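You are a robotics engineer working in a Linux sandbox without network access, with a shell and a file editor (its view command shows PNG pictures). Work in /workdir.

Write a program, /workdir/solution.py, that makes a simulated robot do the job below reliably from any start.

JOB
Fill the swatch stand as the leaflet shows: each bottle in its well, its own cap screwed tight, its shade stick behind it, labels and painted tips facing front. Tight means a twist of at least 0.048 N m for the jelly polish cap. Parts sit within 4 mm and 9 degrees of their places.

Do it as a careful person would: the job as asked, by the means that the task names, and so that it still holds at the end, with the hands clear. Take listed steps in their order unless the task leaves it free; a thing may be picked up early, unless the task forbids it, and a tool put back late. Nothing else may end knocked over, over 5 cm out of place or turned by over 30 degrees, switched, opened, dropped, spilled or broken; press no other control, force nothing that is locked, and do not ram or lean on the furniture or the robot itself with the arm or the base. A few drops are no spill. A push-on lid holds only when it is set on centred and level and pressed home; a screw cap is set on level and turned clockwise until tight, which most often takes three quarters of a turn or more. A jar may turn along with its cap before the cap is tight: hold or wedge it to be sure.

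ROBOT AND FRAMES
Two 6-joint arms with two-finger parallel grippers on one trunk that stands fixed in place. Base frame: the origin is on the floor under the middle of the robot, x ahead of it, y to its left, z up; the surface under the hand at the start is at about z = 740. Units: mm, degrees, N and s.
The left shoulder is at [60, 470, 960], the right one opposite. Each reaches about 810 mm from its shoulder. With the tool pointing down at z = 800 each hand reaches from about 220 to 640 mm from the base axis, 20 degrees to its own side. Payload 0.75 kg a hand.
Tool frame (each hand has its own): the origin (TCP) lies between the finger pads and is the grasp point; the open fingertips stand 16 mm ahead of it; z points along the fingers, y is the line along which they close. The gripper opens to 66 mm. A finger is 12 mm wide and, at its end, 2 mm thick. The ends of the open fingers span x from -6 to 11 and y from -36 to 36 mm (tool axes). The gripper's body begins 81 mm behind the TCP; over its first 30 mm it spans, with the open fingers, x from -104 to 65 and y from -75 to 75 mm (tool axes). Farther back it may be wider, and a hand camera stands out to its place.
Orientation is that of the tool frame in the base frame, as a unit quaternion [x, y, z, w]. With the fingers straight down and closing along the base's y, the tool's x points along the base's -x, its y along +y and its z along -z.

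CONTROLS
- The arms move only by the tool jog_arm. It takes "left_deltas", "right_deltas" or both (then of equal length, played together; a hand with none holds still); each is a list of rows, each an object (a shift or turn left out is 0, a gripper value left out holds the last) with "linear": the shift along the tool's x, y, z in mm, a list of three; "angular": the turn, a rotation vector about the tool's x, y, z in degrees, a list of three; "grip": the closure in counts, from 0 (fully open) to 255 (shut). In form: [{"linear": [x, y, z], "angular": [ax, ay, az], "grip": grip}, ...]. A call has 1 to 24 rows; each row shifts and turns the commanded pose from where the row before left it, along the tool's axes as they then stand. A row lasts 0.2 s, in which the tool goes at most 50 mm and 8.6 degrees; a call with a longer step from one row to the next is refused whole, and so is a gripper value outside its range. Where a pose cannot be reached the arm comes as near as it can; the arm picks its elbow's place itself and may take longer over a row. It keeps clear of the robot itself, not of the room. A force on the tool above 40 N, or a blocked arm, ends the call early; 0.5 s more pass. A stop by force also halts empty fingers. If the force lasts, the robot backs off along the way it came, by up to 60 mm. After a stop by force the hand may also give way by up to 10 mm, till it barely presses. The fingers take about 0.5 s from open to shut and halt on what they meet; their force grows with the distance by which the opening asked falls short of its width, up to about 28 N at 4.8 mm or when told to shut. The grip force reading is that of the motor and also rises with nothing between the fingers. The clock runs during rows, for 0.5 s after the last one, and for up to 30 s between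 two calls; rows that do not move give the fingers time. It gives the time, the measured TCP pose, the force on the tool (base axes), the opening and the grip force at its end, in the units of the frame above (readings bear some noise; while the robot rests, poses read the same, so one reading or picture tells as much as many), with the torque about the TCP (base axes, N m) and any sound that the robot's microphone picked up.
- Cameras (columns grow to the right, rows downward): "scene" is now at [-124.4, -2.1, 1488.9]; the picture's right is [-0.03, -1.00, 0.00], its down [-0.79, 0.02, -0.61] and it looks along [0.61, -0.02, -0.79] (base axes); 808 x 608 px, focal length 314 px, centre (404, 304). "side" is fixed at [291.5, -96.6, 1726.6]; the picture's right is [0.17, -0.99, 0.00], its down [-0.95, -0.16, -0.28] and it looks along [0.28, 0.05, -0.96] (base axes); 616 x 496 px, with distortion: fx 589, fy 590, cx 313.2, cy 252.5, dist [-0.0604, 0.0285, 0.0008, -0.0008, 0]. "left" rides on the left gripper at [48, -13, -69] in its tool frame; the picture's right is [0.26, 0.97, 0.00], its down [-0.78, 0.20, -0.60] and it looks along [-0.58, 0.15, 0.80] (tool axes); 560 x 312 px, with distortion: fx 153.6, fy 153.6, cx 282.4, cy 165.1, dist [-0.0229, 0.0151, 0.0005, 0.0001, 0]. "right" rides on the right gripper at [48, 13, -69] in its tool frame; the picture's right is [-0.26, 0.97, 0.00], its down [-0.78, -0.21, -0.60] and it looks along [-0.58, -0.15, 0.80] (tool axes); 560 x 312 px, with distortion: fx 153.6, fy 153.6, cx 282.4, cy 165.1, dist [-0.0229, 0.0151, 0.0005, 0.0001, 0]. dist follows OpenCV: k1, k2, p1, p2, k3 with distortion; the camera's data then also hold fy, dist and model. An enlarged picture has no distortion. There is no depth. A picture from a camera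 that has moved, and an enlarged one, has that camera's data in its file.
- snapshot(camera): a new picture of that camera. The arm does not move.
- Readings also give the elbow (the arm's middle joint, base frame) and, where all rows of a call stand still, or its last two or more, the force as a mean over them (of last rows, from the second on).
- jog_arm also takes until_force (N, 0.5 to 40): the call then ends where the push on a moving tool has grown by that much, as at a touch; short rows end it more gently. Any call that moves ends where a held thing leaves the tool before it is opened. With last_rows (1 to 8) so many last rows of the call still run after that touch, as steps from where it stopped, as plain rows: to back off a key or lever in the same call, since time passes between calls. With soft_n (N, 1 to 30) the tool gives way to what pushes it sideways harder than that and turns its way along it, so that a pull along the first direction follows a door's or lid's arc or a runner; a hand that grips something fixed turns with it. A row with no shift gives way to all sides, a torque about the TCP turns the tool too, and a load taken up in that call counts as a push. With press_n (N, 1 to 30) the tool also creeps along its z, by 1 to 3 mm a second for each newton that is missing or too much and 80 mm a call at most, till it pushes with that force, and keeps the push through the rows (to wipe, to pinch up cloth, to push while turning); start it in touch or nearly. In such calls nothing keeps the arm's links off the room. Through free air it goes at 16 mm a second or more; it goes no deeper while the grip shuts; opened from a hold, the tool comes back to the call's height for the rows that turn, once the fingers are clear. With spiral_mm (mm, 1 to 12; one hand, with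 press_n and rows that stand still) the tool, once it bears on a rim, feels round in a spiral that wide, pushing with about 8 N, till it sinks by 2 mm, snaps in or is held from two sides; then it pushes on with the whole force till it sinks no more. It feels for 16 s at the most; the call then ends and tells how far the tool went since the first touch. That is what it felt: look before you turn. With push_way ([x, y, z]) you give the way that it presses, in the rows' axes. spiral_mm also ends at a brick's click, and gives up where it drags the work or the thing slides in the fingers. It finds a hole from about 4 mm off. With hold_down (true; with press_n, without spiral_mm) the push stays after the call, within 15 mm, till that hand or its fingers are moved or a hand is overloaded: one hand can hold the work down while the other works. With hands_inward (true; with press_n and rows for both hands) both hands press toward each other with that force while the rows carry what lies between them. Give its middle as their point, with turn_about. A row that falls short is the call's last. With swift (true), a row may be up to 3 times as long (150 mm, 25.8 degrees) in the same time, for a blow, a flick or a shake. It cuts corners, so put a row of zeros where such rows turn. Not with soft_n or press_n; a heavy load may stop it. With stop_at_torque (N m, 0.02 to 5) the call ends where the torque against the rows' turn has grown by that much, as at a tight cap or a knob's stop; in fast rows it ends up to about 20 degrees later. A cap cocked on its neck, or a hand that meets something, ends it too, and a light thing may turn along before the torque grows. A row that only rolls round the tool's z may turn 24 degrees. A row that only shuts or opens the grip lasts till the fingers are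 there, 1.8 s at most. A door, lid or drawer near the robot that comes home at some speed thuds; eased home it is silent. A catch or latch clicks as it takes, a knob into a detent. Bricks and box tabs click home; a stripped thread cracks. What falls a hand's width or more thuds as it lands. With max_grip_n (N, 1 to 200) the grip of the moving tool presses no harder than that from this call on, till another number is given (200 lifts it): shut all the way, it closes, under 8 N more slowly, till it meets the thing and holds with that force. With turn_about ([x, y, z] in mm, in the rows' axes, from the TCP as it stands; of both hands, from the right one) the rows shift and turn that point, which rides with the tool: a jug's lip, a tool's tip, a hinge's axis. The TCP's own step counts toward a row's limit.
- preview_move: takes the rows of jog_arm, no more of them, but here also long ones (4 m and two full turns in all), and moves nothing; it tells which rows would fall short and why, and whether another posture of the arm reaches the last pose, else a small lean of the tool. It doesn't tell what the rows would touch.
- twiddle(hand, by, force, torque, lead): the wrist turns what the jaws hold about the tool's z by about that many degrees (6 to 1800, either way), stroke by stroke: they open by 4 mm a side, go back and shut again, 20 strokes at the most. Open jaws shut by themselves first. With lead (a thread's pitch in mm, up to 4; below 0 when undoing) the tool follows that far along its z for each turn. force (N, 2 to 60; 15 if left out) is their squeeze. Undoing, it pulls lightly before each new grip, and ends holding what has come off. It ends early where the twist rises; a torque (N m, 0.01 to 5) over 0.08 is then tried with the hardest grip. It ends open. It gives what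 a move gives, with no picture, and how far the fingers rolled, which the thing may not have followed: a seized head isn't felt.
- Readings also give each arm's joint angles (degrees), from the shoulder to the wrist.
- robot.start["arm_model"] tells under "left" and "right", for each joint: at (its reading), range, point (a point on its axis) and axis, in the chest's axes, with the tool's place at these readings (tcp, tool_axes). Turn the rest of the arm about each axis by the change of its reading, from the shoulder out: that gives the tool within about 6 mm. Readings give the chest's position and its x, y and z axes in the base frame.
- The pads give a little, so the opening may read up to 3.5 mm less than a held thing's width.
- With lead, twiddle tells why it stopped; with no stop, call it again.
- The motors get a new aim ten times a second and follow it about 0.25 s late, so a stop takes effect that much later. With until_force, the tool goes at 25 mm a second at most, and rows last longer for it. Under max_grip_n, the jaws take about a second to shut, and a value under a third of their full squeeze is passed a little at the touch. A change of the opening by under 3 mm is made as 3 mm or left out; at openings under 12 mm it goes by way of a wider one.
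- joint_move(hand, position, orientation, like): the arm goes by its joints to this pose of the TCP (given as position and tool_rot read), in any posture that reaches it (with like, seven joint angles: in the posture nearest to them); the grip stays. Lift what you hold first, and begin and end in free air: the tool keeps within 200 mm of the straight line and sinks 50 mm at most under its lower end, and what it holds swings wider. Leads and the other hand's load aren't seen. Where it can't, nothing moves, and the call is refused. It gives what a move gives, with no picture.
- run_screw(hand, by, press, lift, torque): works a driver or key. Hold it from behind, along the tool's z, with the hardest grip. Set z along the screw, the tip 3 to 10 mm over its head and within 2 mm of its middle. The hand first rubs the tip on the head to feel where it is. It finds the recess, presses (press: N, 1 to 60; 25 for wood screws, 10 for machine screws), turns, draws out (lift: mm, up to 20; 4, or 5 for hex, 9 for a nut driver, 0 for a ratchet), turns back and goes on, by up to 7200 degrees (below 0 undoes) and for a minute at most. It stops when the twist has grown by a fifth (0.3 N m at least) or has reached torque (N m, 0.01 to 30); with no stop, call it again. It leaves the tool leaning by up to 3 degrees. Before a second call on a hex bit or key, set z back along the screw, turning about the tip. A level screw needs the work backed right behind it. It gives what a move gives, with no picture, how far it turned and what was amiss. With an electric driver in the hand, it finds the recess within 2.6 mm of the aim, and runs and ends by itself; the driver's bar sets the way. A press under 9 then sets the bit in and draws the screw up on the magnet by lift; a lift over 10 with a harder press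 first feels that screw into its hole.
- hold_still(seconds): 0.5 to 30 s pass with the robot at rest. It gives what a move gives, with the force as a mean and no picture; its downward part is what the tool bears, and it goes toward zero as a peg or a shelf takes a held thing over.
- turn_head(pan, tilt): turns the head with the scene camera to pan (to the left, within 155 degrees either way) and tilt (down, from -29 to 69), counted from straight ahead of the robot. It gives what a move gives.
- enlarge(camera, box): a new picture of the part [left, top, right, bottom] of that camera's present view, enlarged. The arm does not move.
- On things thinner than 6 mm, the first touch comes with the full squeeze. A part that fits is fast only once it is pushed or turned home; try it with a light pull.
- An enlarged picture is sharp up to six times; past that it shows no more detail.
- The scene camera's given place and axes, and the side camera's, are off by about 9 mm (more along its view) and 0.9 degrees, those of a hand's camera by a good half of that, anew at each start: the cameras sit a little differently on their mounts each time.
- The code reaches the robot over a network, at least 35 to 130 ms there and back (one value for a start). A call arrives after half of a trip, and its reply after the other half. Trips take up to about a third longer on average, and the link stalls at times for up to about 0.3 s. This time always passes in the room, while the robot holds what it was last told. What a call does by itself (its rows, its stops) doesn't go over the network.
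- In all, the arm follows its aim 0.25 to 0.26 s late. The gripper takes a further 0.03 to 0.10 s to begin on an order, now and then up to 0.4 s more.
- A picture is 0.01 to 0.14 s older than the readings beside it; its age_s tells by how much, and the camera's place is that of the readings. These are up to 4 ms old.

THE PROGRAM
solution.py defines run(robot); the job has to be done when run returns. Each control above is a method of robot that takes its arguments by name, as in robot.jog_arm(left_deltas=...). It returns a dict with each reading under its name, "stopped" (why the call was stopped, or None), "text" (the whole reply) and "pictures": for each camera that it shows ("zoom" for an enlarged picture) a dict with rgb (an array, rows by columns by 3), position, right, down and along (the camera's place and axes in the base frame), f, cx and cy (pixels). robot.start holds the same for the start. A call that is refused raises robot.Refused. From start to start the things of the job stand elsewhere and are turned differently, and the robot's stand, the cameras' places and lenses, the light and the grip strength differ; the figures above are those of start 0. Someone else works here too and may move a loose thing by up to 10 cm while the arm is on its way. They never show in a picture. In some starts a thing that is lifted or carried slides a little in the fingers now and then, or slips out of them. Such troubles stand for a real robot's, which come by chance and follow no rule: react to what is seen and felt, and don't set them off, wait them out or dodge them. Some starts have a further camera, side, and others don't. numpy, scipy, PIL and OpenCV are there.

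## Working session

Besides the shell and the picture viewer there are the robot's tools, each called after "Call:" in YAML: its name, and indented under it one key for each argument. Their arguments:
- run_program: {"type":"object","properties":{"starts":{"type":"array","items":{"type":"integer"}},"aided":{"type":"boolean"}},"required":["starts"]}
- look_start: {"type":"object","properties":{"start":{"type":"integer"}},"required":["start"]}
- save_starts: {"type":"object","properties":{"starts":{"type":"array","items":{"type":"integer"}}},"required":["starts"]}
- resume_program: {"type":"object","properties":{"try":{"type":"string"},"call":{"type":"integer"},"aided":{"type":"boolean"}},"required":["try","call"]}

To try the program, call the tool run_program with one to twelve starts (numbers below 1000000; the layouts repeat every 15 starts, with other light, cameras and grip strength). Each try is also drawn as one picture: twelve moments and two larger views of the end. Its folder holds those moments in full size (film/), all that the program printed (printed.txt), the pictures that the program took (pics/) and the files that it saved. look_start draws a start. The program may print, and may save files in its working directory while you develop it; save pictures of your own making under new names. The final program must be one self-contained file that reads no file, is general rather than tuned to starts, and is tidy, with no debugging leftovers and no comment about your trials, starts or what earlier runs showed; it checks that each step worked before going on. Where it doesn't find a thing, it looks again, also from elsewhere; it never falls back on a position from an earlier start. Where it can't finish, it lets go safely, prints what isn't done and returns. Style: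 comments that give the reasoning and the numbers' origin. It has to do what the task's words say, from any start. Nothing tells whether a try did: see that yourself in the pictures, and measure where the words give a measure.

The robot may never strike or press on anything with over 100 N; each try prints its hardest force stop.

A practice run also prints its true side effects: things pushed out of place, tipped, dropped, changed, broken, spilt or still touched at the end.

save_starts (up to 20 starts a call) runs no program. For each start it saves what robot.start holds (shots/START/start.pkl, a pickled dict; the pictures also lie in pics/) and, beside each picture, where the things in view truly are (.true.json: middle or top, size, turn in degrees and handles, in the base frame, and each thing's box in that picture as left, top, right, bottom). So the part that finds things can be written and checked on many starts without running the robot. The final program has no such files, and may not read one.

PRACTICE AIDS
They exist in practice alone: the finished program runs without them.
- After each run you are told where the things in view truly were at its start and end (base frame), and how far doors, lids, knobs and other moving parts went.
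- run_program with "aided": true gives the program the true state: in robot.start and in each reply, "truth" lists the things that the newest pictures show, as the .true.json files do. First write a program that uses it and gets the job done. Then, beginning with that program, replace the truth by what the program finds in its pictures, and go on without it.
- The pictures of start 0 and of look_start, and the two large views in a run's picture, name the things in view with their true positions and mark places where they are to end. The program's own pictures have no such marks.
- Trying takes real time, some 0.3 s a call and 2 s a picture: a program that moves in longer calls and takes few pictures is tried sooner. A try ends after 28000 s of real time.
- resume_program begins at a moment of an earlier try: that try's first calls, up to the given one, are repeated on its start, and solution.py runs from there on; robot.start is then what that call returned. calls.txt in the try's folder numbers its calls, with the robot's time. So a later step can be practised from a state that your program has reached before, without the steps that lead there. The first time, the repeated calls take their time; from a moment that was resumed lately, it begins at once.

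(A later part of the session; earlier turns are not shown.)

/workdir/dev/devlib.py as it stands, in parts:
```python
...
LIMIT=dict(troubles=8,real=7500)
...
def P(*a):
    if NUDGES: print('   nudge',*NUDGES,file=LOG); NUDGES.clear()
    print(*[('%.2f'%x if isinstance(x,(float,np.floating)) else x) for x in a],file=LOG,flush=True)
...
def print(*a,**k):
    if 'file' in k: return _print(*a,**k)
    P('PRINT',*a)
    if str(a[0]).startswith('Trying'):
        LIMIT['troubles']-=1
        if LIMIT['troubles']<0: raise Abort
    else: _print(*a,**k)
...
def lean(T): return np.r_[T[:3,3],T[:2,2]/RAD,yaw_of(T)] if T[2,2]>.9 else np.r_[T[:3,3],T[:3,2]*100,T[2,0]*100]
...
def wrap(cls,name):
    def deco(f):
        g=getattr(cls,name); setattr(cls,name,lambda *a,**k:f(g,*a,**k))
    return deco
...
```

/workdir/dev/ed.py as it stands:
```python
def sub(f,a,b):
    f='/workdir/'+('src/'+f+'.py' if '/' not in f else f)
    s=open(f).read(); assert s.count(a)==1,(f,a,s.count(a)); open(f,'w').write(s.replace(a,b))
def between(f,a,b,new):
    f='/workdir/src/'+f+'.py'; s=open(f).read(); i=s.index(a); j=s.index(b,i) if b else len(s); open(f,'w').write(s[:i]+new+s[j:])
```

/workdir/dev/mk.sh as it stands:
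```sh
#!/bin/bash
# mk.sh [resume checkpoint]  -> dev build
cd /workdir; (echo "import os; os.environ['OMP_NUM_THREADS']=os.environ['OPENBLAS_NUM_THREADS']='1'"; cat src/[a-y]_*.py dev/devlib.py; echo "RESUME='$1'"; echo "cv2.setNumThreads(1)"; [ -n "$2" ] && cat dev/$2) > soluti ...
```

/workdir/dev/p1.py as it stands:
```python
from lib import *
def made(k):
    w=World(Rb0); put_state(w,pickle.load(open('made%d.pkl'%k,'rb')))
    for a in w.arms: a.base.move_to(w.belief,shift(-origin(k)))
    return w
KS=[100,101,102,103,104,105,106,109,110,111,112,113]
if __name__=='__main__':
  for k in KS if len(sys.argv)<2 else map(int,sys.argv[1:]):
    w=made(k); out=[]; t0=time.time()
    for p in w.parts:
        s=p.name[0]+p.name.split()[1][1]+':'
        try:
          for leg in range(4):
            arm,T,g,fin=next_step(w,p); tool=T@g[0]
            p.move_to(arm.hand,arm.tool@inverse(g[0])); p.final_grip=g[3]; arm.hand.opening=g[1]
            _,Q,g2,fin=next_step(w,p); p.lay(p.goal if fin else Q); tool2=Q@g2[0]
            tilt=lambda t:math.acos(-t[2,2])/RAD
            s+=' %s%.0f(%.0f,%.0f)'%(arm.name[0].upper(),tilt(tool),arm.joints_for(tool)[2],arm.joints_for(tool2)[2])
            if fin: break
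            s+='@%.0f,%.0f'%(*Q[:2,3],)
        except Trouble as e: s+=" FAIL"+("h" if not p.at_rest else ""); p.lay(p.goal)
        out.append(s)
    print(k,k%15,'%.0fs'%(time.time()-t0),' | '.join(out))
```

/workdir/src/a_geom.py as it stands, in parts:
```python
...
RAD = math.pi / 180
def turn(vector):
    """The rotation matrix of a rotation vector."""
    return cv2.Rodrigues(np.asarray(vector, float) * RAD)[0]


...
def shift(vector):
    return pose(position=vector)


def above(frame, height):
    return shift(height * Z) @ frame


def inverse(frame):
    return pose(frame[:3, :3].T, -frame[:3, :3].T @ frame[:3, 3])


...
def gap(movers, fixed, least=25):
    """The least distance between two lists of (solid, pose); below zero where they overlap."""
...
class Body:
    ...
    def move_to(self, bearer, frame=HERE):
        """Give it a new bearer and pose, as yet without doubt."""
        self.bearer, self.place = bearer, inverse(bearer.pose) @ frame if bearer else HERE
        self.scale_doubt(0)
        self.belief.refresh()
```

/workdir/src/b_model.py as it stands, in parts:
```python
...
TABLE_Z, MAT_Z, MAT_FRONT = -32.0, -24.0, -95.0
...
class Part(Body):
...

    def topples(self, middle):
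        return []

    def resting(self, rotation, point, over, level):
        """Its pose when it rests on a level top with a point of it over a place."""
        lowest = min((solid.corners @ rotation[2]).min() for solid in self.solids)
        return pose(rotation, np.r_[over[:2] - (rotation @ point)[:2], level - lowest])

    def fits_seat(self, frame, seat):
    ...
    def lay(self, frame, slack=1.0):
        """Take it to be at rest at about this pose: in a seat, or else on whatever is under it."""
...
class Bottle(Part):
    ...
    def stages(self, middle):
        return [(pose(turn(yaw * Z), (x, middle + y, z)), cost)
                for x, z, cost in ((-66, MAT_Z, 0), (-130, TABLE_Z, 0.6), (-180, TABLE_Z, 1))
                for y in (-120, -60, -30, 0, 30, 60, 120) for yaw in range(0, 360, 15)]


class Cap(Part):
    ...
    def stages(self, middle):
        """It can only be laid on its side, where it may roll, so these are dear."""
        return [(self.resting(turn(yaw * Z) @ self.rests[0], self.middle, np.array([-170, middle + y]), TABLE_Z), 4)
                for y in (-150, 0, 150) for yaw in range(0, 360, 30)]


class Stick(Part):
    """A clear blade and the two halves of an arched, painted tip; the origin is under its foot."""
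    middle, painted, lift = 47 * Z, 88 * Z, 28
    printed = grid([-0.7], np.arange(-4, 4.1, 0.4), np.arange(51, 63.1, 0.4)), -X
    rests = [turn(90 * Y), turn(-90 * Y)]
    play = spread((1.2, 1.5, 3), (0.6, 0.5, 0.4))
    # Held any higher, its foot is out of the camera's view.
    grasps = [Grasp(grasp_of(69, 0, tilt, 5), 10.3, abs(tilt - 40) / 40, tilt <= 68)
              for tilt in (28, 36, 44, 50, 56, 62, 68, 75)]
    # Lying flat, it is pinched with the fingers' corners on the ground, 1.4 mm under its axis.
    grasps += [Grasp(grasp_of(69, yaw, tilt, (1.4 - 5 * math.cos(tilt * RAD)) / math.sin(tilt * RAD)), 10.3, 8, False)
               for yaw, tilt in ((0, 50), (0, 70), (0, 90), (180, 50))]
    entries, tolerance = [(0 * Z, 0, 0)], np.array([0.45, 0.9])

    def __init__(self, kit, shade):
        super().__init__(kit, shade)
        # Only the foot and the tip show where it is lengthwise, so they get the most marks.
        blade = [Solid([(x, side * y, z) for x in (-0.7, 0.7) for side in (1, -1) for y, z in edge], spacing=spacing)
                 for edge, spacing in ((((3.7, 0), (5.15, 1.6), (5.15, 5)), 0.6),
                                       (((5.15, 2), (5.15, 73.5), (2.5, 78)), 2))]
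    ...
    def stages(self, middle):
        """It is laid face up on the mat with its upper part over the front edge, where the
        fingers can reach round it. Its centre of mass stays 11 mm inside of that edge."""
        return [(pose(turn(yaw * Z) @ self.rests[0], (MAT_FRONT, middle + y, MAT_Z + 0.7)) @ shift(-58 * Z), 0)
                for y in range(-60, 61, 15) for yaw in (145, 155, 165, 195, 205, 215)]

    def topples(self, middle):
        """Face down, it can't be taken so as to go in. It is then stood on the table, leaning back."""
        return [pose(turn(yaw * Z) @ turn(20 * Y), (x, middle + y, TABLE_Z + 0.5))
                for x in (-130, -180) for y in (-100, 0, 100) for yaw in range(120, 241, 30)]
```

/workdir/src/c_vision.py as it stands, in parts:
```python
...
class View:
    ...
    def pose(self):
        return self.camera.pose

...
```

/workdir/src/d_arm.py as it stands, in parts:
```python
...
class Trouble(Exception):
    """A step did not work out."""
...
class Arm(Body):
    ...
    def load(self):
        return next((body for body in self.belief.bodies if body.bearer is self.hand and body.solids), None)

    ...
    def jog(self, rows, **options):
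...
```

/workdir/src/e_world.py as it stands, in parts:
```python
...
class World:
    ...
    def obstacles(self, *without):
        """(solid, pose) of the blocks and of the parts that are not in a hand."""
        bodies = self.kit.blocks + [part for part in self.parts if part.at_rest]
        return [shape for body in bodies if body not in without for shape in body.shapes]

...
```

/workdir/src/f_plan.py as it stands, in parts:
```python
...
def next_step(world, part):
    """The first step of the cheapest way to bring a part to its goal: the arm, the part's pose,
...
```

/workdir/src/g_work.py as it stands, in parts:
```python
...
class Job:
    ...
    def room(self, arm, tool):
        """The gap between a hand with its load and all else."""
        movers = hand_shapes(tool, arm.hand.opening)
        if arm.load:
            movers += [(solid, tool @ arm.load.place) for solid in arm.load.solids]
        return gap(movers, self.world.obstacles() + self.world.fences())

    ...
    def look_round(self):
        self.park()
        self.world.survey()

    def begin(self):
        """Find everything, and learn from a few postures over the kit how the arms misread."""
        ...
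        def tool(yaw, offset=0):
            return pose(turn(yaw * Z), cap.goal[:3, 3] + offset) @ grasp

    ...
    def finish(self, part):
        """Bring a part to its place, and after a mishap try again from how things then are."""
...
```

```bash
cd /workdir/dev; cat > p5.py <<'E'
from p1 import *
rng=np.random.default_rng(int(sys.argv[1]))
for k in (105,102):
  for idx,rest in ((2,1),(2,2),(2,3),(8,0),(14,0),(14,1)):
    res=[]; t0=time.time()
    for n in range(12):
        w=made(k); p=w.parts[idx]
        for q in w.parts[:idx]: q.lay(q.goal)
        while True:
            xy=np.r_[rng.uniform(-170,-40),rng.uniform(-200,250)]; yaw=rng.uniform(0,360)
            p.lay(p.resting(turn(yaw*Z)@p.rests[rest],p.middle,xy,0))
            if gap(p.shapes,w.obstacles(p),0)>-0.5: break
        s='(%.0f,%.0f,%.0f)'%(*xy,yaw)
        try:
          for leg in range(4):
            arm,T,g,fin=next_step(w,p); tool=T@g[0]
            p.move_to(arm.hand,arm.tool@inverse(g[0])); p.final_grip=g[3]; arm.hand.opening=g[1]
            _,Q,g2,fin=next_step(w,p); p.lay(p.goal if fin else Q)
            s+=' %s%.0f'%(arm.name[0].upper(),math.acos(-tool[2,2])/RAD)+('T' if isinstance(p,Stick) and not fin and Q[2,2]>.5 else '')
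            if fin: break
        except Trouble as e: s+=" FAIL"+("h" if not p.at_rest else "")
        res.append(s)
    print(k%15,p.name,rest,'%.0fs'%(time.time()-t0),sum('FAIL' in s for s in res),' | '.join(res),flush=True)
E
timeout 560 python p5.py 0
```

```text
0 bottle 03 Ice 1 6s 6 (-87,-79,15) FAIL | (-168,166,329) L30 | (-91,128,196) R46 | (-48,167,1) FAIL | (-147,188,195) FAIL | (-131,-10,10) FAIL | (-154,102,233) R30 | (-90,-27,359) FAIL | (-81,-25,49) FAIL | (-76,36,112) L30 | (-123,57,116) L30 | (-93,-48,141) R30
0 bottle 03 Ice 2 9s 6 (-54,-98,224) FAIL | (-159,175,283) L38 R44 | (-139,194,21) FAIL | (-126,-132,162) FAIL | (-66,-96,19) R46 R36 | (-117,-111,33) R38 R36 | (-95,-66,242) FAIL | (-144,224,131) L30 R44 | (-156,83,334) FAIL | (-115,79,358) L30 R44 | (-47,7,273) FAIL | (-116,131,256) L30 R44
0 bottle 03 Ice 3 8s 5 (-49,-148,262) R30 R36 | (-151,238,320) L38 R36 | (-63,16,84) FAIL | (-66,216,96) FAIL | (-165,129,221) FAIL | (-166,124,6) R38 R36 | (-71,31,334) R30 R36 | (-161,179,24) L30 R36 | (-125,-6,348) R30 R36 | (-55,-98,45) FAIL | (-133,64,199) L30 R36 | (-65,52,104) FAIL
0 cap 03 Ice 0 8s 0 (-93,182,52) L25 | (-117,209,16) L25 | (-63,-13,299) R29 | (-169,-36,28) R25 | (-85,-77,253) R25 | (-47,-143,311) R42 R25 | (-162,-29,155) R0 R25 | (-106,239,279) L29 | (-130,-79,311) R25 | (-55,30,124) L32 | (-56,166,240) L25 | (-45,217,269) L25
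0 stick 03 Ice 0 12s 2 (-83,122,60) L40 R40 | (-95,-113,189) R34 | (-146,103,70) L20 R40 | (-95,71,346) FAIL | (-161,25,268) R40 R40 | (-147,-25,23) R0 R40 | (-70,212,46) L40 R40 | (-160,-168,313) R20 R40 | (-88,23,59) FAIL | (-82,-57,256) R40 R40 | (-158,60,71) L20 R40 | (-146,233,288) L20 R40
0 stick 03 Ice 1 12s 4 (-85,211,23) L40T L40 R40 | (-61,-28,117) FAIL | (-78,155,288) L40T L40 R40 | (-128,158,81) R40T R40 R40 | (-155,-17,0) FAIL | (-73,183,50) L40T L40 R40 | (-79,169,353) L40T L40 R40 | (-43,27,271) FAIL | (-79,-68,276) L40T L40 R40 | (-160,14,154) FAIL | (-78,56,297) L40T L40 R40 | (-153,127,101) R40T R40 R40
12 bottle 03 Ice 1 7s 4 (-145,188,203) L30 R60 | (-79,-52,63) FAIL | (-82,-37,119) L38 R60 | (-47,-110,184) R30 | (-167,-126,318) FAIL | (-67,51,80) L30 R60 | (-77,91,220) R38 | (-160,-89,207) R38 | (-119,246,333) FAIL | (-150,65,251) R30 | (-152,-59,258) R30 | (-53,-46,86) FAIL
12 bottle 03 Ice 2 12s 3 (-63,63,172) FAIL | (-137,-167,6) R38 R52 | (-95,-114,351) R38 R52 | (-156,3,142) R30 R52 | (-140,137,232) L30 R52 | (-145,225,59) L38 R52 | (-59,170,141) FAIL | (-61,141,249) L30 R52 | (-51,170,64) FAIL | (-118,-109,338) R38 R52 | (-158,-198,116) R30 R52 | (-147,64,345) L38 R52
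12 bottle 03 Ice 3 9s 4 (-42,177,280) L46 R52 | (-54,84,128) FAIL | (-148,60,193) L30 R52 | (-83,142,40) FAIL | (-89,-14,221) FAIL | (-80,63,264) L46 R52 | (-140,113,250) L30 R52 | (-145,237,242) L38 R52 | (-77,180,244) L30 R52 | (-122,59,203) L30 R52 | (-56,203,17) FAIL | (-144,86,284) L38 R52
12 cap 03 Ice 0 12s 0 (-91,-114,42) R0 R25 | (-160,48,69) L25 | (-161,148,296) R29 | (-118,-68,100) R29 | (-124,87,243) R32 | (-93,-47,109) R29 | (-120,55,355) L20 R25 | (-56,224,94) L25 | (-168,17,66) L25 | (-44,204,346) L20 R25 | (-91,32,300) R29 | (-85,-88,336) R29
12 stick 03 Ice 0 10s 1 (-146,-67,207) R20 R28 | (-151,-194,156) R20 R28 | (-71,76,117) L20 R28 | (-69,174,93) L40 R28 | (-150,-110,156) R20 R28 | (-93,125,53) L20 R28 | (-130,-96,234) R20 R28 | (-136,188,97) L40 R28 | (-82,56,226) FAIL | (-154,-166,192) R0 R28 | (-148,163,8) L20 R28 | (-121,13,78) L20 R28
12 stick 03 Ice 1 7s 10 (-124,-100,101) FAIL | (-91,99,238) FAIL | (-159,62,265) L40T R40 R28 | (-67,65,47) FAIL | (-159,-55,334) FAIL | (-72,18,255) FAIL | (-129,200,96) FAIL | (-169,125,244) L40T R40 R28 | (-85,109,211) FAIL | (-155,101,2) FAIL | (-146,-11,136) FAIL | (-155,-8,225) FAIL
```

```bash
cd /workdir/dev; cat > /tmp/e.py <<'E'
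from ed import *
sub('b_model',"""    def topples(self, middle):
        return []
""","""    def topples(self, middle):
        return []

    def lying_stages(self, middle, rests):
        \"\"\"On its side on the bare table, where it may roll or is hard to take again; so these are dear.\"\"\"
        return [(self.resting(turn(yaw * Z) @ rest, self.middle, np.array([-170, middle + y]), TABLE_Z), 4)
                for rest in rests for y in (-150, 0, 150) for yaw in range(0, 360, 30)]
""")
between('b_model','''        """It can only be laid on its side''','''

class Stick''','''        return self.lying_stages(middle, self.rests[:1])
''')
sub('b_model',"""        return [(pose(turn(yaw * Z), (x, middle + y, z)), cost)
                for x, z, cost in ((-66, MAT_Z, 0), (-130, TABLE_Z, 0.6), (-180, TABLE_Z, 1))
                for y in (-120, -60, -30, 0, 30, 60, 120) for yaw in range(0, 360, 15)]
""","""        upright = [(pose(turn(yaw * Z), (x, middle + y, z)), cost)
                   for x, z, cost in ((-66, MAT_Z, 0), (-130, TABLE_Z, 0.6), (-180, TABLE_Z, 1))
                   for y in (-120, -60, -30, 0, 30, 60, 120) for yaw in range(0, 360, 15)]
        return upright + self.lying_stages(middle, self.rests[1:])
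""")
sub('b_model',"""        return [(pose(turn(yaw * Z) @ self.rests[0], (MAT_FRONT, middle + y, MAT_Z + 0.7)) @ shift(-58 * Z), 0)
                for y in range(-60, 61, 15) for yaw in (145, 155, 165, 195, 205, 215)]
""","""        jutting = [(pose(turn(yaw * Z) @ self.rests[0], (MAT_FRONT, middle + y, MAT_Z + 0.7)) @ shift(-58 * Z), 0)
                   for y in range(-60, 61, 15) for yaw in (145, 155, 165, 195, 205, 215)]
        return jutting + self.lying_stages(middle, self.rests[1:])
""")
sub('b_model',"for yaw, tilt in ((0, 50), (0, 70), (0, 90), (180, 50))]","for yaw in (0, 180) for tilt in (50, 70, 90)]")
sub('b_model',"for x in (-130, -180) for y in (-100, 0, 100) for yaw in range(120, 241, 30)]","for x in (-120, -170) for y in (-150, -50, 50, 150) for yaw in range(90, 271, 30)]")
E
PYTHONPATH=. python /tmp/e.py; timeout 560 python p5.py 0
```

```text
0 bottle 03 Ice 1 17s 0 (-87,-79,15) R0 R30 | (-168,166,329) L30 | (-91,128,196) R46 | (-48,167,1) L20 R30 | (-147,188,195) L0 R30 | (-131,-10,10) R0 R30 | (-154,102,233) R30 | (-90,-27,359) R0 R30 | (-81,-25,49) R0 R30 | (-76,36,112) L30 | (-123,57,116) L30 | (-93,-48,141) R30
0 bottle 03 Ice 2 30s 1 (-54,-98,224) R20 R38 R36 | (-159,175,283) L38 R44 | (-139,194,21) L0 L38 R44 | (-126,-132,162) R0 R38 R36 | (-66,-96,19) R46 R36 | (-117,-111,33) R38 R36 | (-95,-66,242) R0 R38 R36 | (-144,224,131) L30 R44 | (-156,83,334) L0 L38 R44 | (-115,79,358) L30 R44 | (-47,7,273) FAIL | (-116,131,256) L0 L38 R44
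0 bottle 03 Ice 3 14s 1 (-49,-148,262) R30 R36 | (-151,238,320) L38 R36 | (-63,16,84) R20 L38 R36 | (-66,216,96) FAIL | (-165,129,221) L0 L38 R36 | (-166,124,6) R38 R36 | (-71,31,334) R30 R36 | (-161,179,24) L30 R36 | (-125,-6,348) R30 R36 | (-55,-98,45) R20 L38 R36 | (-133,64,199) L30 R36 | (-65,52,104) R20 L38 R36
0 cap 03 Ice 0 8s 0 (-93,182,52) L25 | (-117,209,16) L25 | (-63,-13,299) R29 | (-169,-36,28) R25 | (-85,-77,253) R25 | (-47,-143,311) R42 R25 | (-162,-29,155) R0 R25 | (-106,239,279) L29 | (-130,-79,311) R25 | (-55,30,124) L32 | (-56,166,240) L25 | (-45,217,269) L25
0 stick 03 Ice 0 12s 2 (-83,122,60) L40 R40 | (-95,-113,189) R34 | (-146,103,70) L20 R40 | (-95,71,346) FAIL | (-161,25,268) R40 R40 | (-147,-25,23) R0 R40 | (-70,212,46) L40 R40 | (-160,-168,313) R20 R40 | (-88,23,59) FAIL | (-82,-57,256) R40 R40 | (-158,60,71) L20 R40 | (-146,233,288) L20 R40
0 stick 03 Ice 1 17s 2 (-85,211,23) L40T L20 R40 | (-61,-28,117) FAIL | (-78,155,288) L40T L20 R40 | (-128,158,81) R40T R20 R40 | (-155,-17,0) R0 R40T R20 R40 | (-73,183,50) L40T L20 R40 | (-79,169,353) L40T L20 R40 | (-43,27,271) FAIL | (-79,-68,276) L40T L20 R40 | (-160,14,154) R20T R40 R40 | (-78,56,297) L20T L40 R40 | (-153,127,101) R20T R40 R40
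12 bottle 03 Ice 1 13s 1 (-145,188,203) L30 R60 | (-79,-52,63) R20 R30 | (-82,-37,119) L38 R60 | (-47,-110,184) R30 | (-167,-126,318) R0 R30 | (-67,51,80) L30 R60 | (-77,91,220) R38 | (-160,-89,207) R38 | (-119,246,333) L20 R30 | (-150,65,251) R30 | (-152,-59,258) R30 | (-53,-46,86) FAIL
12 bottle 03 Ice 2 20s 0 (-63,63,172) L20 L38 R52 | (-137,-167,6) R38 R52 | (-95,-114,351) R38 R52 | (-156,3,142) R30 R52 | (-140,137,232) L0 L38 R52 | (-145,225,59) L38 R52 | (-59,170,141) L20 L38 R52 | (-61,141,249) L15 L38 R52 | (-51,170,64) L0 L38 R52 | (-118,-109,338) R38 R52 | (-158,-198,116) R30 R52 | (-147,64,345) L38 R52
12 bottle 03 Ice 3 14s 1 (-42,177,280) L46 R52 | (-54,84,128) FAIL | (-148,60,193) L30 R52 | (-83,142,40) L20 L38 R52 | (-89,-14,221) L35 L38 R52 | (-80,63,264) L46 R52 | (-140,113,250) L30 R52 | (-145,237,242) L38 R52 | (-77,180,244) L30 R52 | (-122,59,203) L30 R52 | (-56,203,17) L0 L38 R52 | (-144,86,284) L38 R52
12 cap 03 Ice 0 12s 0 (-91,-114,42) R0 R25 | (-160,48,69) L25 | (-161,148,296) R29 | (-118,-68,100) R29 | (-124,87,243) R32 | (-93,-47,109) R29 | (-120,55,355) L20 R25 | (-56,224,94) L25 | (-168,17,66) L25 | (-44,204,346) L20 R25 | (-91,32,300) R29 | (-85,-88,336) R29
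12 stick 03 Ice 0 11s 1 (-146,-67,207) R20 R28 | (-151,-194,156) R20 R28 | (-71,76,117) L20 R28 | (-69,174,93) L40 R28 | (-150,-110,156) R20 R28 | (-93,125,53) L20 R28 | (-130,-96,234) R20 R28 | (-136,188,97) L40 R28 | (-82,56,226) FAIL | (-154,-166,192) R0 R28 | (-148,163,8) L20 R28 | (-121,13,78) L20 R28
12 stick 03 Ice 1 17s 3 (-124,-100,101) R20T R40 R28 | (-91,99,238) L20T L40 R28 | (-159,62,265) L40T L40 R28 | (-67,65,47) FAIL | (-159,-55,334) R20T R40 R28 | (-72,18,255) FAIL | (-129,200,96) L20T L40 R28 | (-169,125,244) L20T L40 R28 | (-85,109,211) FAIL | (-155,101,2) L20T L40 R28 | (-146,-11,136) R20T R40 R28 | (-155,-8,225) R0 R40T R40 R28
```

```bash
cd /workdir/dev; cat > x10.py <<'E'
DROPS={}; LIMIT['troubles']=20; LIMIT['real']=2400
@wrap(Job,'travel')
def _(g,j,arm,end):
    if arm.load not in DROPS: return g(j,arm,end)
    share=DROPS.pop(arm.load); T=between(arm.tool,end,share)
    while j.room(arm,T)<12: T=above(T,5)
    g(j,arm,T); P('DROP',arm.load.name,lean(arm.load.pose))
    arm.jog([{'grip':160},{},{}]); arm.jog([{'grip':255}])
    raise Trouble('DROPPED')
def quick(j):
    j.begin(); P_=j.world.parts
    if K%4==0: todo=[(1,.0),(3,.4),(0,.6),(5,.8)]
    if K%4==1: todo=[(0,None),(6,.3),(4,None),(10,.0),(2,None),(8,.8)]
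    if K%4==2: todo=[(12,.5),(14,.7),(16,0),(17,.9)]
    if K%4==3: todo=[(13,.95),(12,.8),(15,.3),(17,.6)]
    for i,share in todo:
        if share is not None: DROPS[P_[i]]=share
        j.finish(P_[i])
    j.look_round()
Job.work=quick
Job.tighten=lambda j,cap: j.finished.add(cap)
E
./mk.sh "" x10.py; python fake.py 100 2>&1 | tail -3
```

```text
tab1 0/28; pub1 0/26; tab2 0/23; pub2 0/25; tab2 1/32; pub2 0/27; tab3 0/22; pub3 0/25; tab3 0/39; pub3 0/26; tab4 1/42; pub4 0/26; tab4 1/37; pub4 0/26; tab5 1/37; pub5 1/30; tab5 0/29; pub5 1/31; tab6 0/38; pub6 0/25; tab6 0/37; pub6 0/26; tac1 1/32; puc1 1/41; [ left 36 20 -100]tic1 1/145; tac2 0/27; puc2 1/40; [ right 44 90 10]tic2 1/156; tac3 0/28; puc3 1/41; [ right 36 90 0]tic3 1/154; tac4 0/27; puc4 0/39; [ right 36 100 -20]tic4 1/132; tac5 1/28; puc5 1/42; [ right 28 100 -20]tic5 1/136; tac6 0/27; puc6 0/35; [ right 20 90 -30]tic6 1/130; tas1 1/26; pus1 1/33; tas1 0/33; pus1 1/37; tas2 0/22; pus2 0/29; tas3 1/41; pus3 1/31; tas4 2/40; pus4 1/33; tas4 0/31; pus4 1/36; tas5 1/38; pus5 1/33; tas5 0/32; pus5 1/36; tas6 0/24; pus6 0/26; The stand is filled and the caps are tight.
2585.7999999998674 749
```

Call:
run_program:
  starts: [1009,1010,1011,1012]

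```text
start 1009: the program ran to its end; ended at 698 s after 387 calls; force stops 0; side effects: none; picture: runs/037_start1009/film.png
truly, at the start (base frame, mm): jelly polish bottle middle [523.0, 187.0, 768.0], turned -90.0 degrees; shade stick middle [616.0, -243.0, 800.0], turned -90.0 degrees; jelly polish bottle middle [473.0, 142.0, 768.0], turned -90.0 degrees; shade stick middle [616.0, 190.0, 800.0], turned -90.0 degrees; jelly polish bottle middle [523.0, 232.0, 768.0], turned -90.0 degrees; shade stick middle [616.0, -329.0, 800.0], turned -90.0 degrees; jelly polish bottle middle [473.0, 232.0, 768.0], turned -90.0 degrees; shade stick middle [616.0, 233.0, 800.0], turned -90.0 degrees; jelly polish bottle middle [526.0, 131.0, 768.0], turned -104.0 degrees; shade stick middle [616.0, 147.0, 800.0], turned -90.0 degrees; jelly polish bottle middle [473.0, 187.0, 768.0], turned -90.0 degrees; shade stick middle [616.0, -286.0, 800.0], turned -90.0 degrees; jelly polish cap middle [473.0, -328.0, 782.0], turned -90.0 degrees; jelly polish cap middle [523.0, -283.0, 782.0], turned -90.0 degrees; jelly polish cap middle [473.0, -238.0, 782.0], turned -90.0 degrees; jelly polish cap middle [523.0, -328.0, 782.0], turned -90.0 degrees
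truly, at the end (base frame, mm): jelly polish bottle middle [534.0, 67.0, 779.0], turned -90.0 degrees; shade stick middle [615.0, -243.0, 800.0], turned -90.0 degrees; jelly polish bottle middle [473.0, 142.0, 768.0], turned -90.0 degrees; shade stick middle [615.0, 190.0, 800.0], turned -90.0 degrees; jelly polish bottle middle [534.0, -24.0, 779.0], turned -90.0 degrees; shade stick middle [615.0, -329.0, 800.0], turned -90.0 degrees; jelly polish bottle middle [473.0, 232.0, 768.0], turned -90.0 degrees; shade stick middle [615.0, 233.0, 800.0], turned -90.0 degrees; jelly polish bottle middle [535.0, -116.0, 779.0], turned -88.0 degrees; shade stick middle [615.0, 147.0, 800.0], turned -90.0 degrees; jelly polish bottle middle [473.0, 187.0, 768.0], turned -90.0 degrees; shade stick middle [615.0, -286.0, 800.0], turned -90.0 degrees; jelly polish cap middle [501.0, -206.0, 756.0], turned -93.0 degrees; jelly polish cap middle [523.0, -283.0, 782.0], turned -90.0 degrees; jelly polish cap middle [534.0, -24.0, 798.0], turned -129.0 degrees; jelly polish cap middle [523.0, -328.0, 782.0], turned -90.0 degrees
Not done: bottle 02 Coral, bottle 04 Blush, bottle 06 Reef, cap 01 Snow, cap 02 Coral, cap 04 Blush, cap 06 Reef, stick 01 Snow, stick 02 Coral, stick 03 Ice, stick 04 Blush, stick 05 Dusk, stick 06 Reef

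start 1010: the program ran to its end; ended at 1334 s after 610 calls; force stops 0; side effects: none; picture: runs/037_start1010/film.png
truly, at the start (base frame, mm): jelly polish bottle middle [523.0, 187.0, 768.0], turned -90.0 degrees; shade stick middle [616.0, -243.0, 800.0], turned -90.0 degrees; jelly polish bottle middle [458.0, 136.0, 768.0], turned 176.0 degrees; shade stick middle [616.0, 190.0, 800.0], turned -90.0 degrees; jelly polish bottle middle [523.0, 232.0, 768.0], turned -90.0 degrees; shade stick middle [616.0, -329.0, 800.0], turned -90.0 degrees; jelly polish bottle middle [473.0, 232.0, 768.0], turned -90.0 degrees; shade stick middle [616.0, 233.0, 800.0], turned -90.0 degrees; jelly polish bottle middle [523.0, 142.0, 768.0], turned -90.0 degrees; shade stick middle [616.0, 147.0, 800.0], turned -90.0 degrees; jelly polish bottle middle [473.0, 187.0, 768.0], turned -90.0 degrees; shade stick middle [616.0, -286.0, 800.0], turned -90.0 degrees; jelly polish cap middle [473.0, -328.0, 782.0], turned -90.0 degrees; jelly polish cap middle [523.0, -283.0, 782.0], turned -90.0 degrees; jelly polish cap middle [473.0, -238.0, 782.0], turned -90.0 degrees; jelly polish cap middle [523.0, -328.0, 782.0], turned -90.0 degrees
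truly, at the end (base frame, mm): jelly polish bottle middle [523.0, 187.0, 768.0], turned -90.0 degrees; shade stick middle [475.0, -77.0, 749.0], turned -11.0 degrees; jelly polish bottle middle [458.0, 136.0, 768.0], turned 175.0 degrees; shade stick middle [617.0, 190.0, 800.0], turned -90.0 degrees; jelly polish bottle middle [523.0, 232.0, 768.0], turned -90.0 degrees; shade stick middle [554.0, -107.0, 773.0], turned -86.0 degrees; jelly polish bottle middle [473.0, 232.0, 768.0], turned -90.0 degrees; shade stick middle [617.0, 233.0, 800.0], turned -90.0 degrees; jelly polish bottle middle [523.0, 142.0, 768.0], turned -90.0 degrees; shade stick middle [575.0, -116.0, 804.0], turned -88.0 degrees; jelly polish bottle middle [473.0, 187.0, 768.0], turned -90.0 degrees; shade stick middle [642.0, -170.0, 749.0], turned -98.0 degrees; jelly polish cap middle [472.0, -328.0, 782.0], turned -90.0 degrees; jelly polish cap middle [522.0, -283.0, 782.0], turned -90.0 degrees; jelly polish cap middle [472.0, -238.0, 782.0], turned -90.0 degrees; jelly polish cap middle [522.0, -328.0, 782.0], turned -90.0 degrees
Not done: bottle 01 Snow, bottle 02 Coral, bottle 03 Ice, bottle 04 Blush, bottle 05 Dusk, bottle 06 Reef, cap 01 Snow, cap 02 Coral, cap 03 Ice, cap 04 Blush, cap 05 Dusk, cap 06 Reef, stick 01 Snow, stick 02 Coral, stick 03 Ice, stick 04 Blush, stick 06 Reef

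start 1011: the program ran to its end; ended at 807 s after 392 calls; force stops 0; side effects: none; picture: runs/037_start1011/film.png
truly, at the start (base frame, mm): jelly polish bottle middle [523.0, 187.0, 768.0], turned -90.0 degrees; shade stick middle [616.0, -243.0, 800.0], turned -90.0 degrees; jelly polish bottle middle [473.0, 142.0, 768.0], turned -90.0 degrees; shade stick middle [616.0, 190.0, 800.0], turned -90.0 degrees; jelly polish bottle middle [523.0, 232.0, 768.0], turned -90.0 degrees; shade stick middle [616.0, -329.0, 800.0], turned -90.0 degrees; jelly polish bottle middle [473.0, 232.0, 768.0], turned -90.0 degrees; shade stick middle [616.0, 233.0, 800.0], turned -90.0 degrees; jelly polish bottle middle [510.0, 129.0, 768.0], turned -134.0 degrees; shade stick middle [616.0, 147.0, 800.0], turned -90.0 degrees; jelly polish bottle middle [473.0, 187.0, 768.0], turned -90.0 degrees; shade stick middle [616.0, -286.0, 800.0], turned -90.0 degrees; jelly polish cap middle [473.0, -328.0, 782.0], turned -90.0 degrees; jelly polish cap middle [523.0, -283.0, 782.0], turned -90.0 degrees; jelly polish cap middle [473.0, -238.0, 782.0], turned -90.0 degrees; jelly polish cap middle [523.0, -328.0, 782.0], turned -90.0 degrees
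truly, at the end (base frame, mm): jelly polish bottle middle [522.0, 187.0, 768.0], turned -90.0 degrees; shade stick middle [438.0, 22.0, 748.0], turned -64.0 degrees; jelly polish bottle middle [473.0, 142.0, 768.0], turned -90.0 degrees; shade stick middle [648.0, 28.0, 749.0], turned -89.0 degrees; jelly polish bottle middle [522.0, 232.0, 768.0], turned -90.0 degrees; shade stick middle [615.0, -329.0, 800.0], turned -90.0 degrees; jelly polish bottle middle [472.0, 232.0, 768.0], turned -90.0 degrees; shade stick middle [578.0, -71.0, 804.0], turned -89.0 degrees; jelly polish bottle middle [510.0, 129.0, 768.0], turned -134.0 degrees; shade stick middle [614.0, 147.0, 800.0], turned -90.0 degrees; jelly polish bottle middle [472.0, 187.0, 768.0], turned -90.0 degrees; shade stick middle [538.0, -210.0, 749.0], turned -92.0 degrees; jelly polish cap middle [473.0, -328.0, 782.0], turned -90.0 degrees; jelly polish cap middle [523.0, -283.0, 782.0], turned -90.0 degrees; jelly polish cap middle [473.0, -238.0, 782.0], turned -90.0 degrees; jelly polish cap middle [523.0, -328.0, 782.0], turned -90.0 degrees
Not done: bottle 01 Snow, bottle 02 Coral, bottle 03 Ice, bottle 04 Blush, bottle 05 Dusk, bottle 06 Reef, cap 01 Snow, cap 02 Coral, cap 03 Ice, cap 04 Blush, cap 05 Dusk, cap 06 Reef, stick 01 Snow, stick 02 Coral, stick 03 Ice, stick 05 Dusk, stick 06 Reef

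start 1012: the program ran to its end; ended at 779 s after 410 calls; force stops 0; side effects: none; picture: runs/037_start1012/film.png
truly, at the start (base frame, mm): jelly polish bottle middle [523.0, 187.0, 768.0], turned -90.0 degrees; shade stick middle [616.0, -243.0, 800.0], turned -90.0 degrees; jelly polish bottle middle [489.0, 148.0, 768.0], turned -161.0 degrees; shade stick middle [616.0, 190.0, 800.0], turned -90.0 degrees; jelly polish bottle middle [513.0, 248.0, 768.0], turned -143.0 degrees; shade stick middle [616.0, -329.0, 800.0], turned -90.0 degrees; jelly polish bottle middle [473.0, 232.0, 768.0], turned -90.0 degrees; shade stick middle [616.0, 233.0, 800.0], turned -90.0 degrees; jelly polish bottle middle [523.0, 142.0, 768.0], turned -90.0 degrees; shade stick middle [616.0, 147.0, 800.0], turned -90.0 degrees; jelly polish bottle middle [473.0, 187.0, 768.0], turned -90.0 degrees; shade stick middle [616.0, -286.0, 800.0], turned -90.0 degrees; jelly polish cap middle [473.0, -328.0, 782.0], turned -90.0 degrees; jelly polish cap middle [523.0, -283.0, 782.0], turned -90.0 degrees; jelly polish cap middle [473.0, -238.0, 782.0], turned -90.0 degrees; jelly polish cap middle [523.0, -328.0, 782.0], turned -90.0 degrees
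truly, at the end (base frame, mm): jelly polish bottle middle [534.0, 67.0, 779.0], turned -89.0 degrees; shade stick middle [615.0, -243.0, 800.0], turned -90.0 degrees; jelly polish bottle middle [534.0, 21.0, 779.0], turned -90.0 degrees; shade stick middle [615.0, 190.0, 800.0], turned -90.0 degrees; jelly polish bottle middle [513.0, 248.0, 768.0], turned -143.0 degrees; shade stick middle [615.0, -329.0, 800.0], turned -90.0 degrees; jelly polish bottle middle [534.0, -71.0, 779.0], turned -90.0 degrees; shade stick middle [615.0, 233.0, 800.0], turned -90.0 degrees; jelly polish bottle middle [523.0, 142.0, 768.0], turned -90.0 degrees; shade stick middle [615.0, 147.0, 800.0], turned -90.0 degrees; jelly polish bottle middle [534.0, -162.0, 779.0], turned -91.0 degrees; shade stick middle [615.0, -286.0, 800.0], turned -90.0 degrees; jelly polish cap middle [473.0, -328.0, 782.0], turned -90.0 degrees; jelly polish cap middle [523.0, -283.0, 782.0], turned -90.0 degrees; jelly polish cap middle [473.0, -238.0, 782.0], turned -90.0 degrees; jelly polish cap middle [523.0, -328.0, 782.0], turned -90.0 degrees
Not done: bottle 03 Ice, bottle 05 Dusk, cap 01 Snow, cap 02 Coral, cap 03 Ice, cap 04 Blush, cap 05 Dusk, cap 06 Reef, stick 01 Snow, stick 02 Coral, stick 03 Ice, stick 04 Blush, stick 05 Dusk, stick 06 Reef
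```

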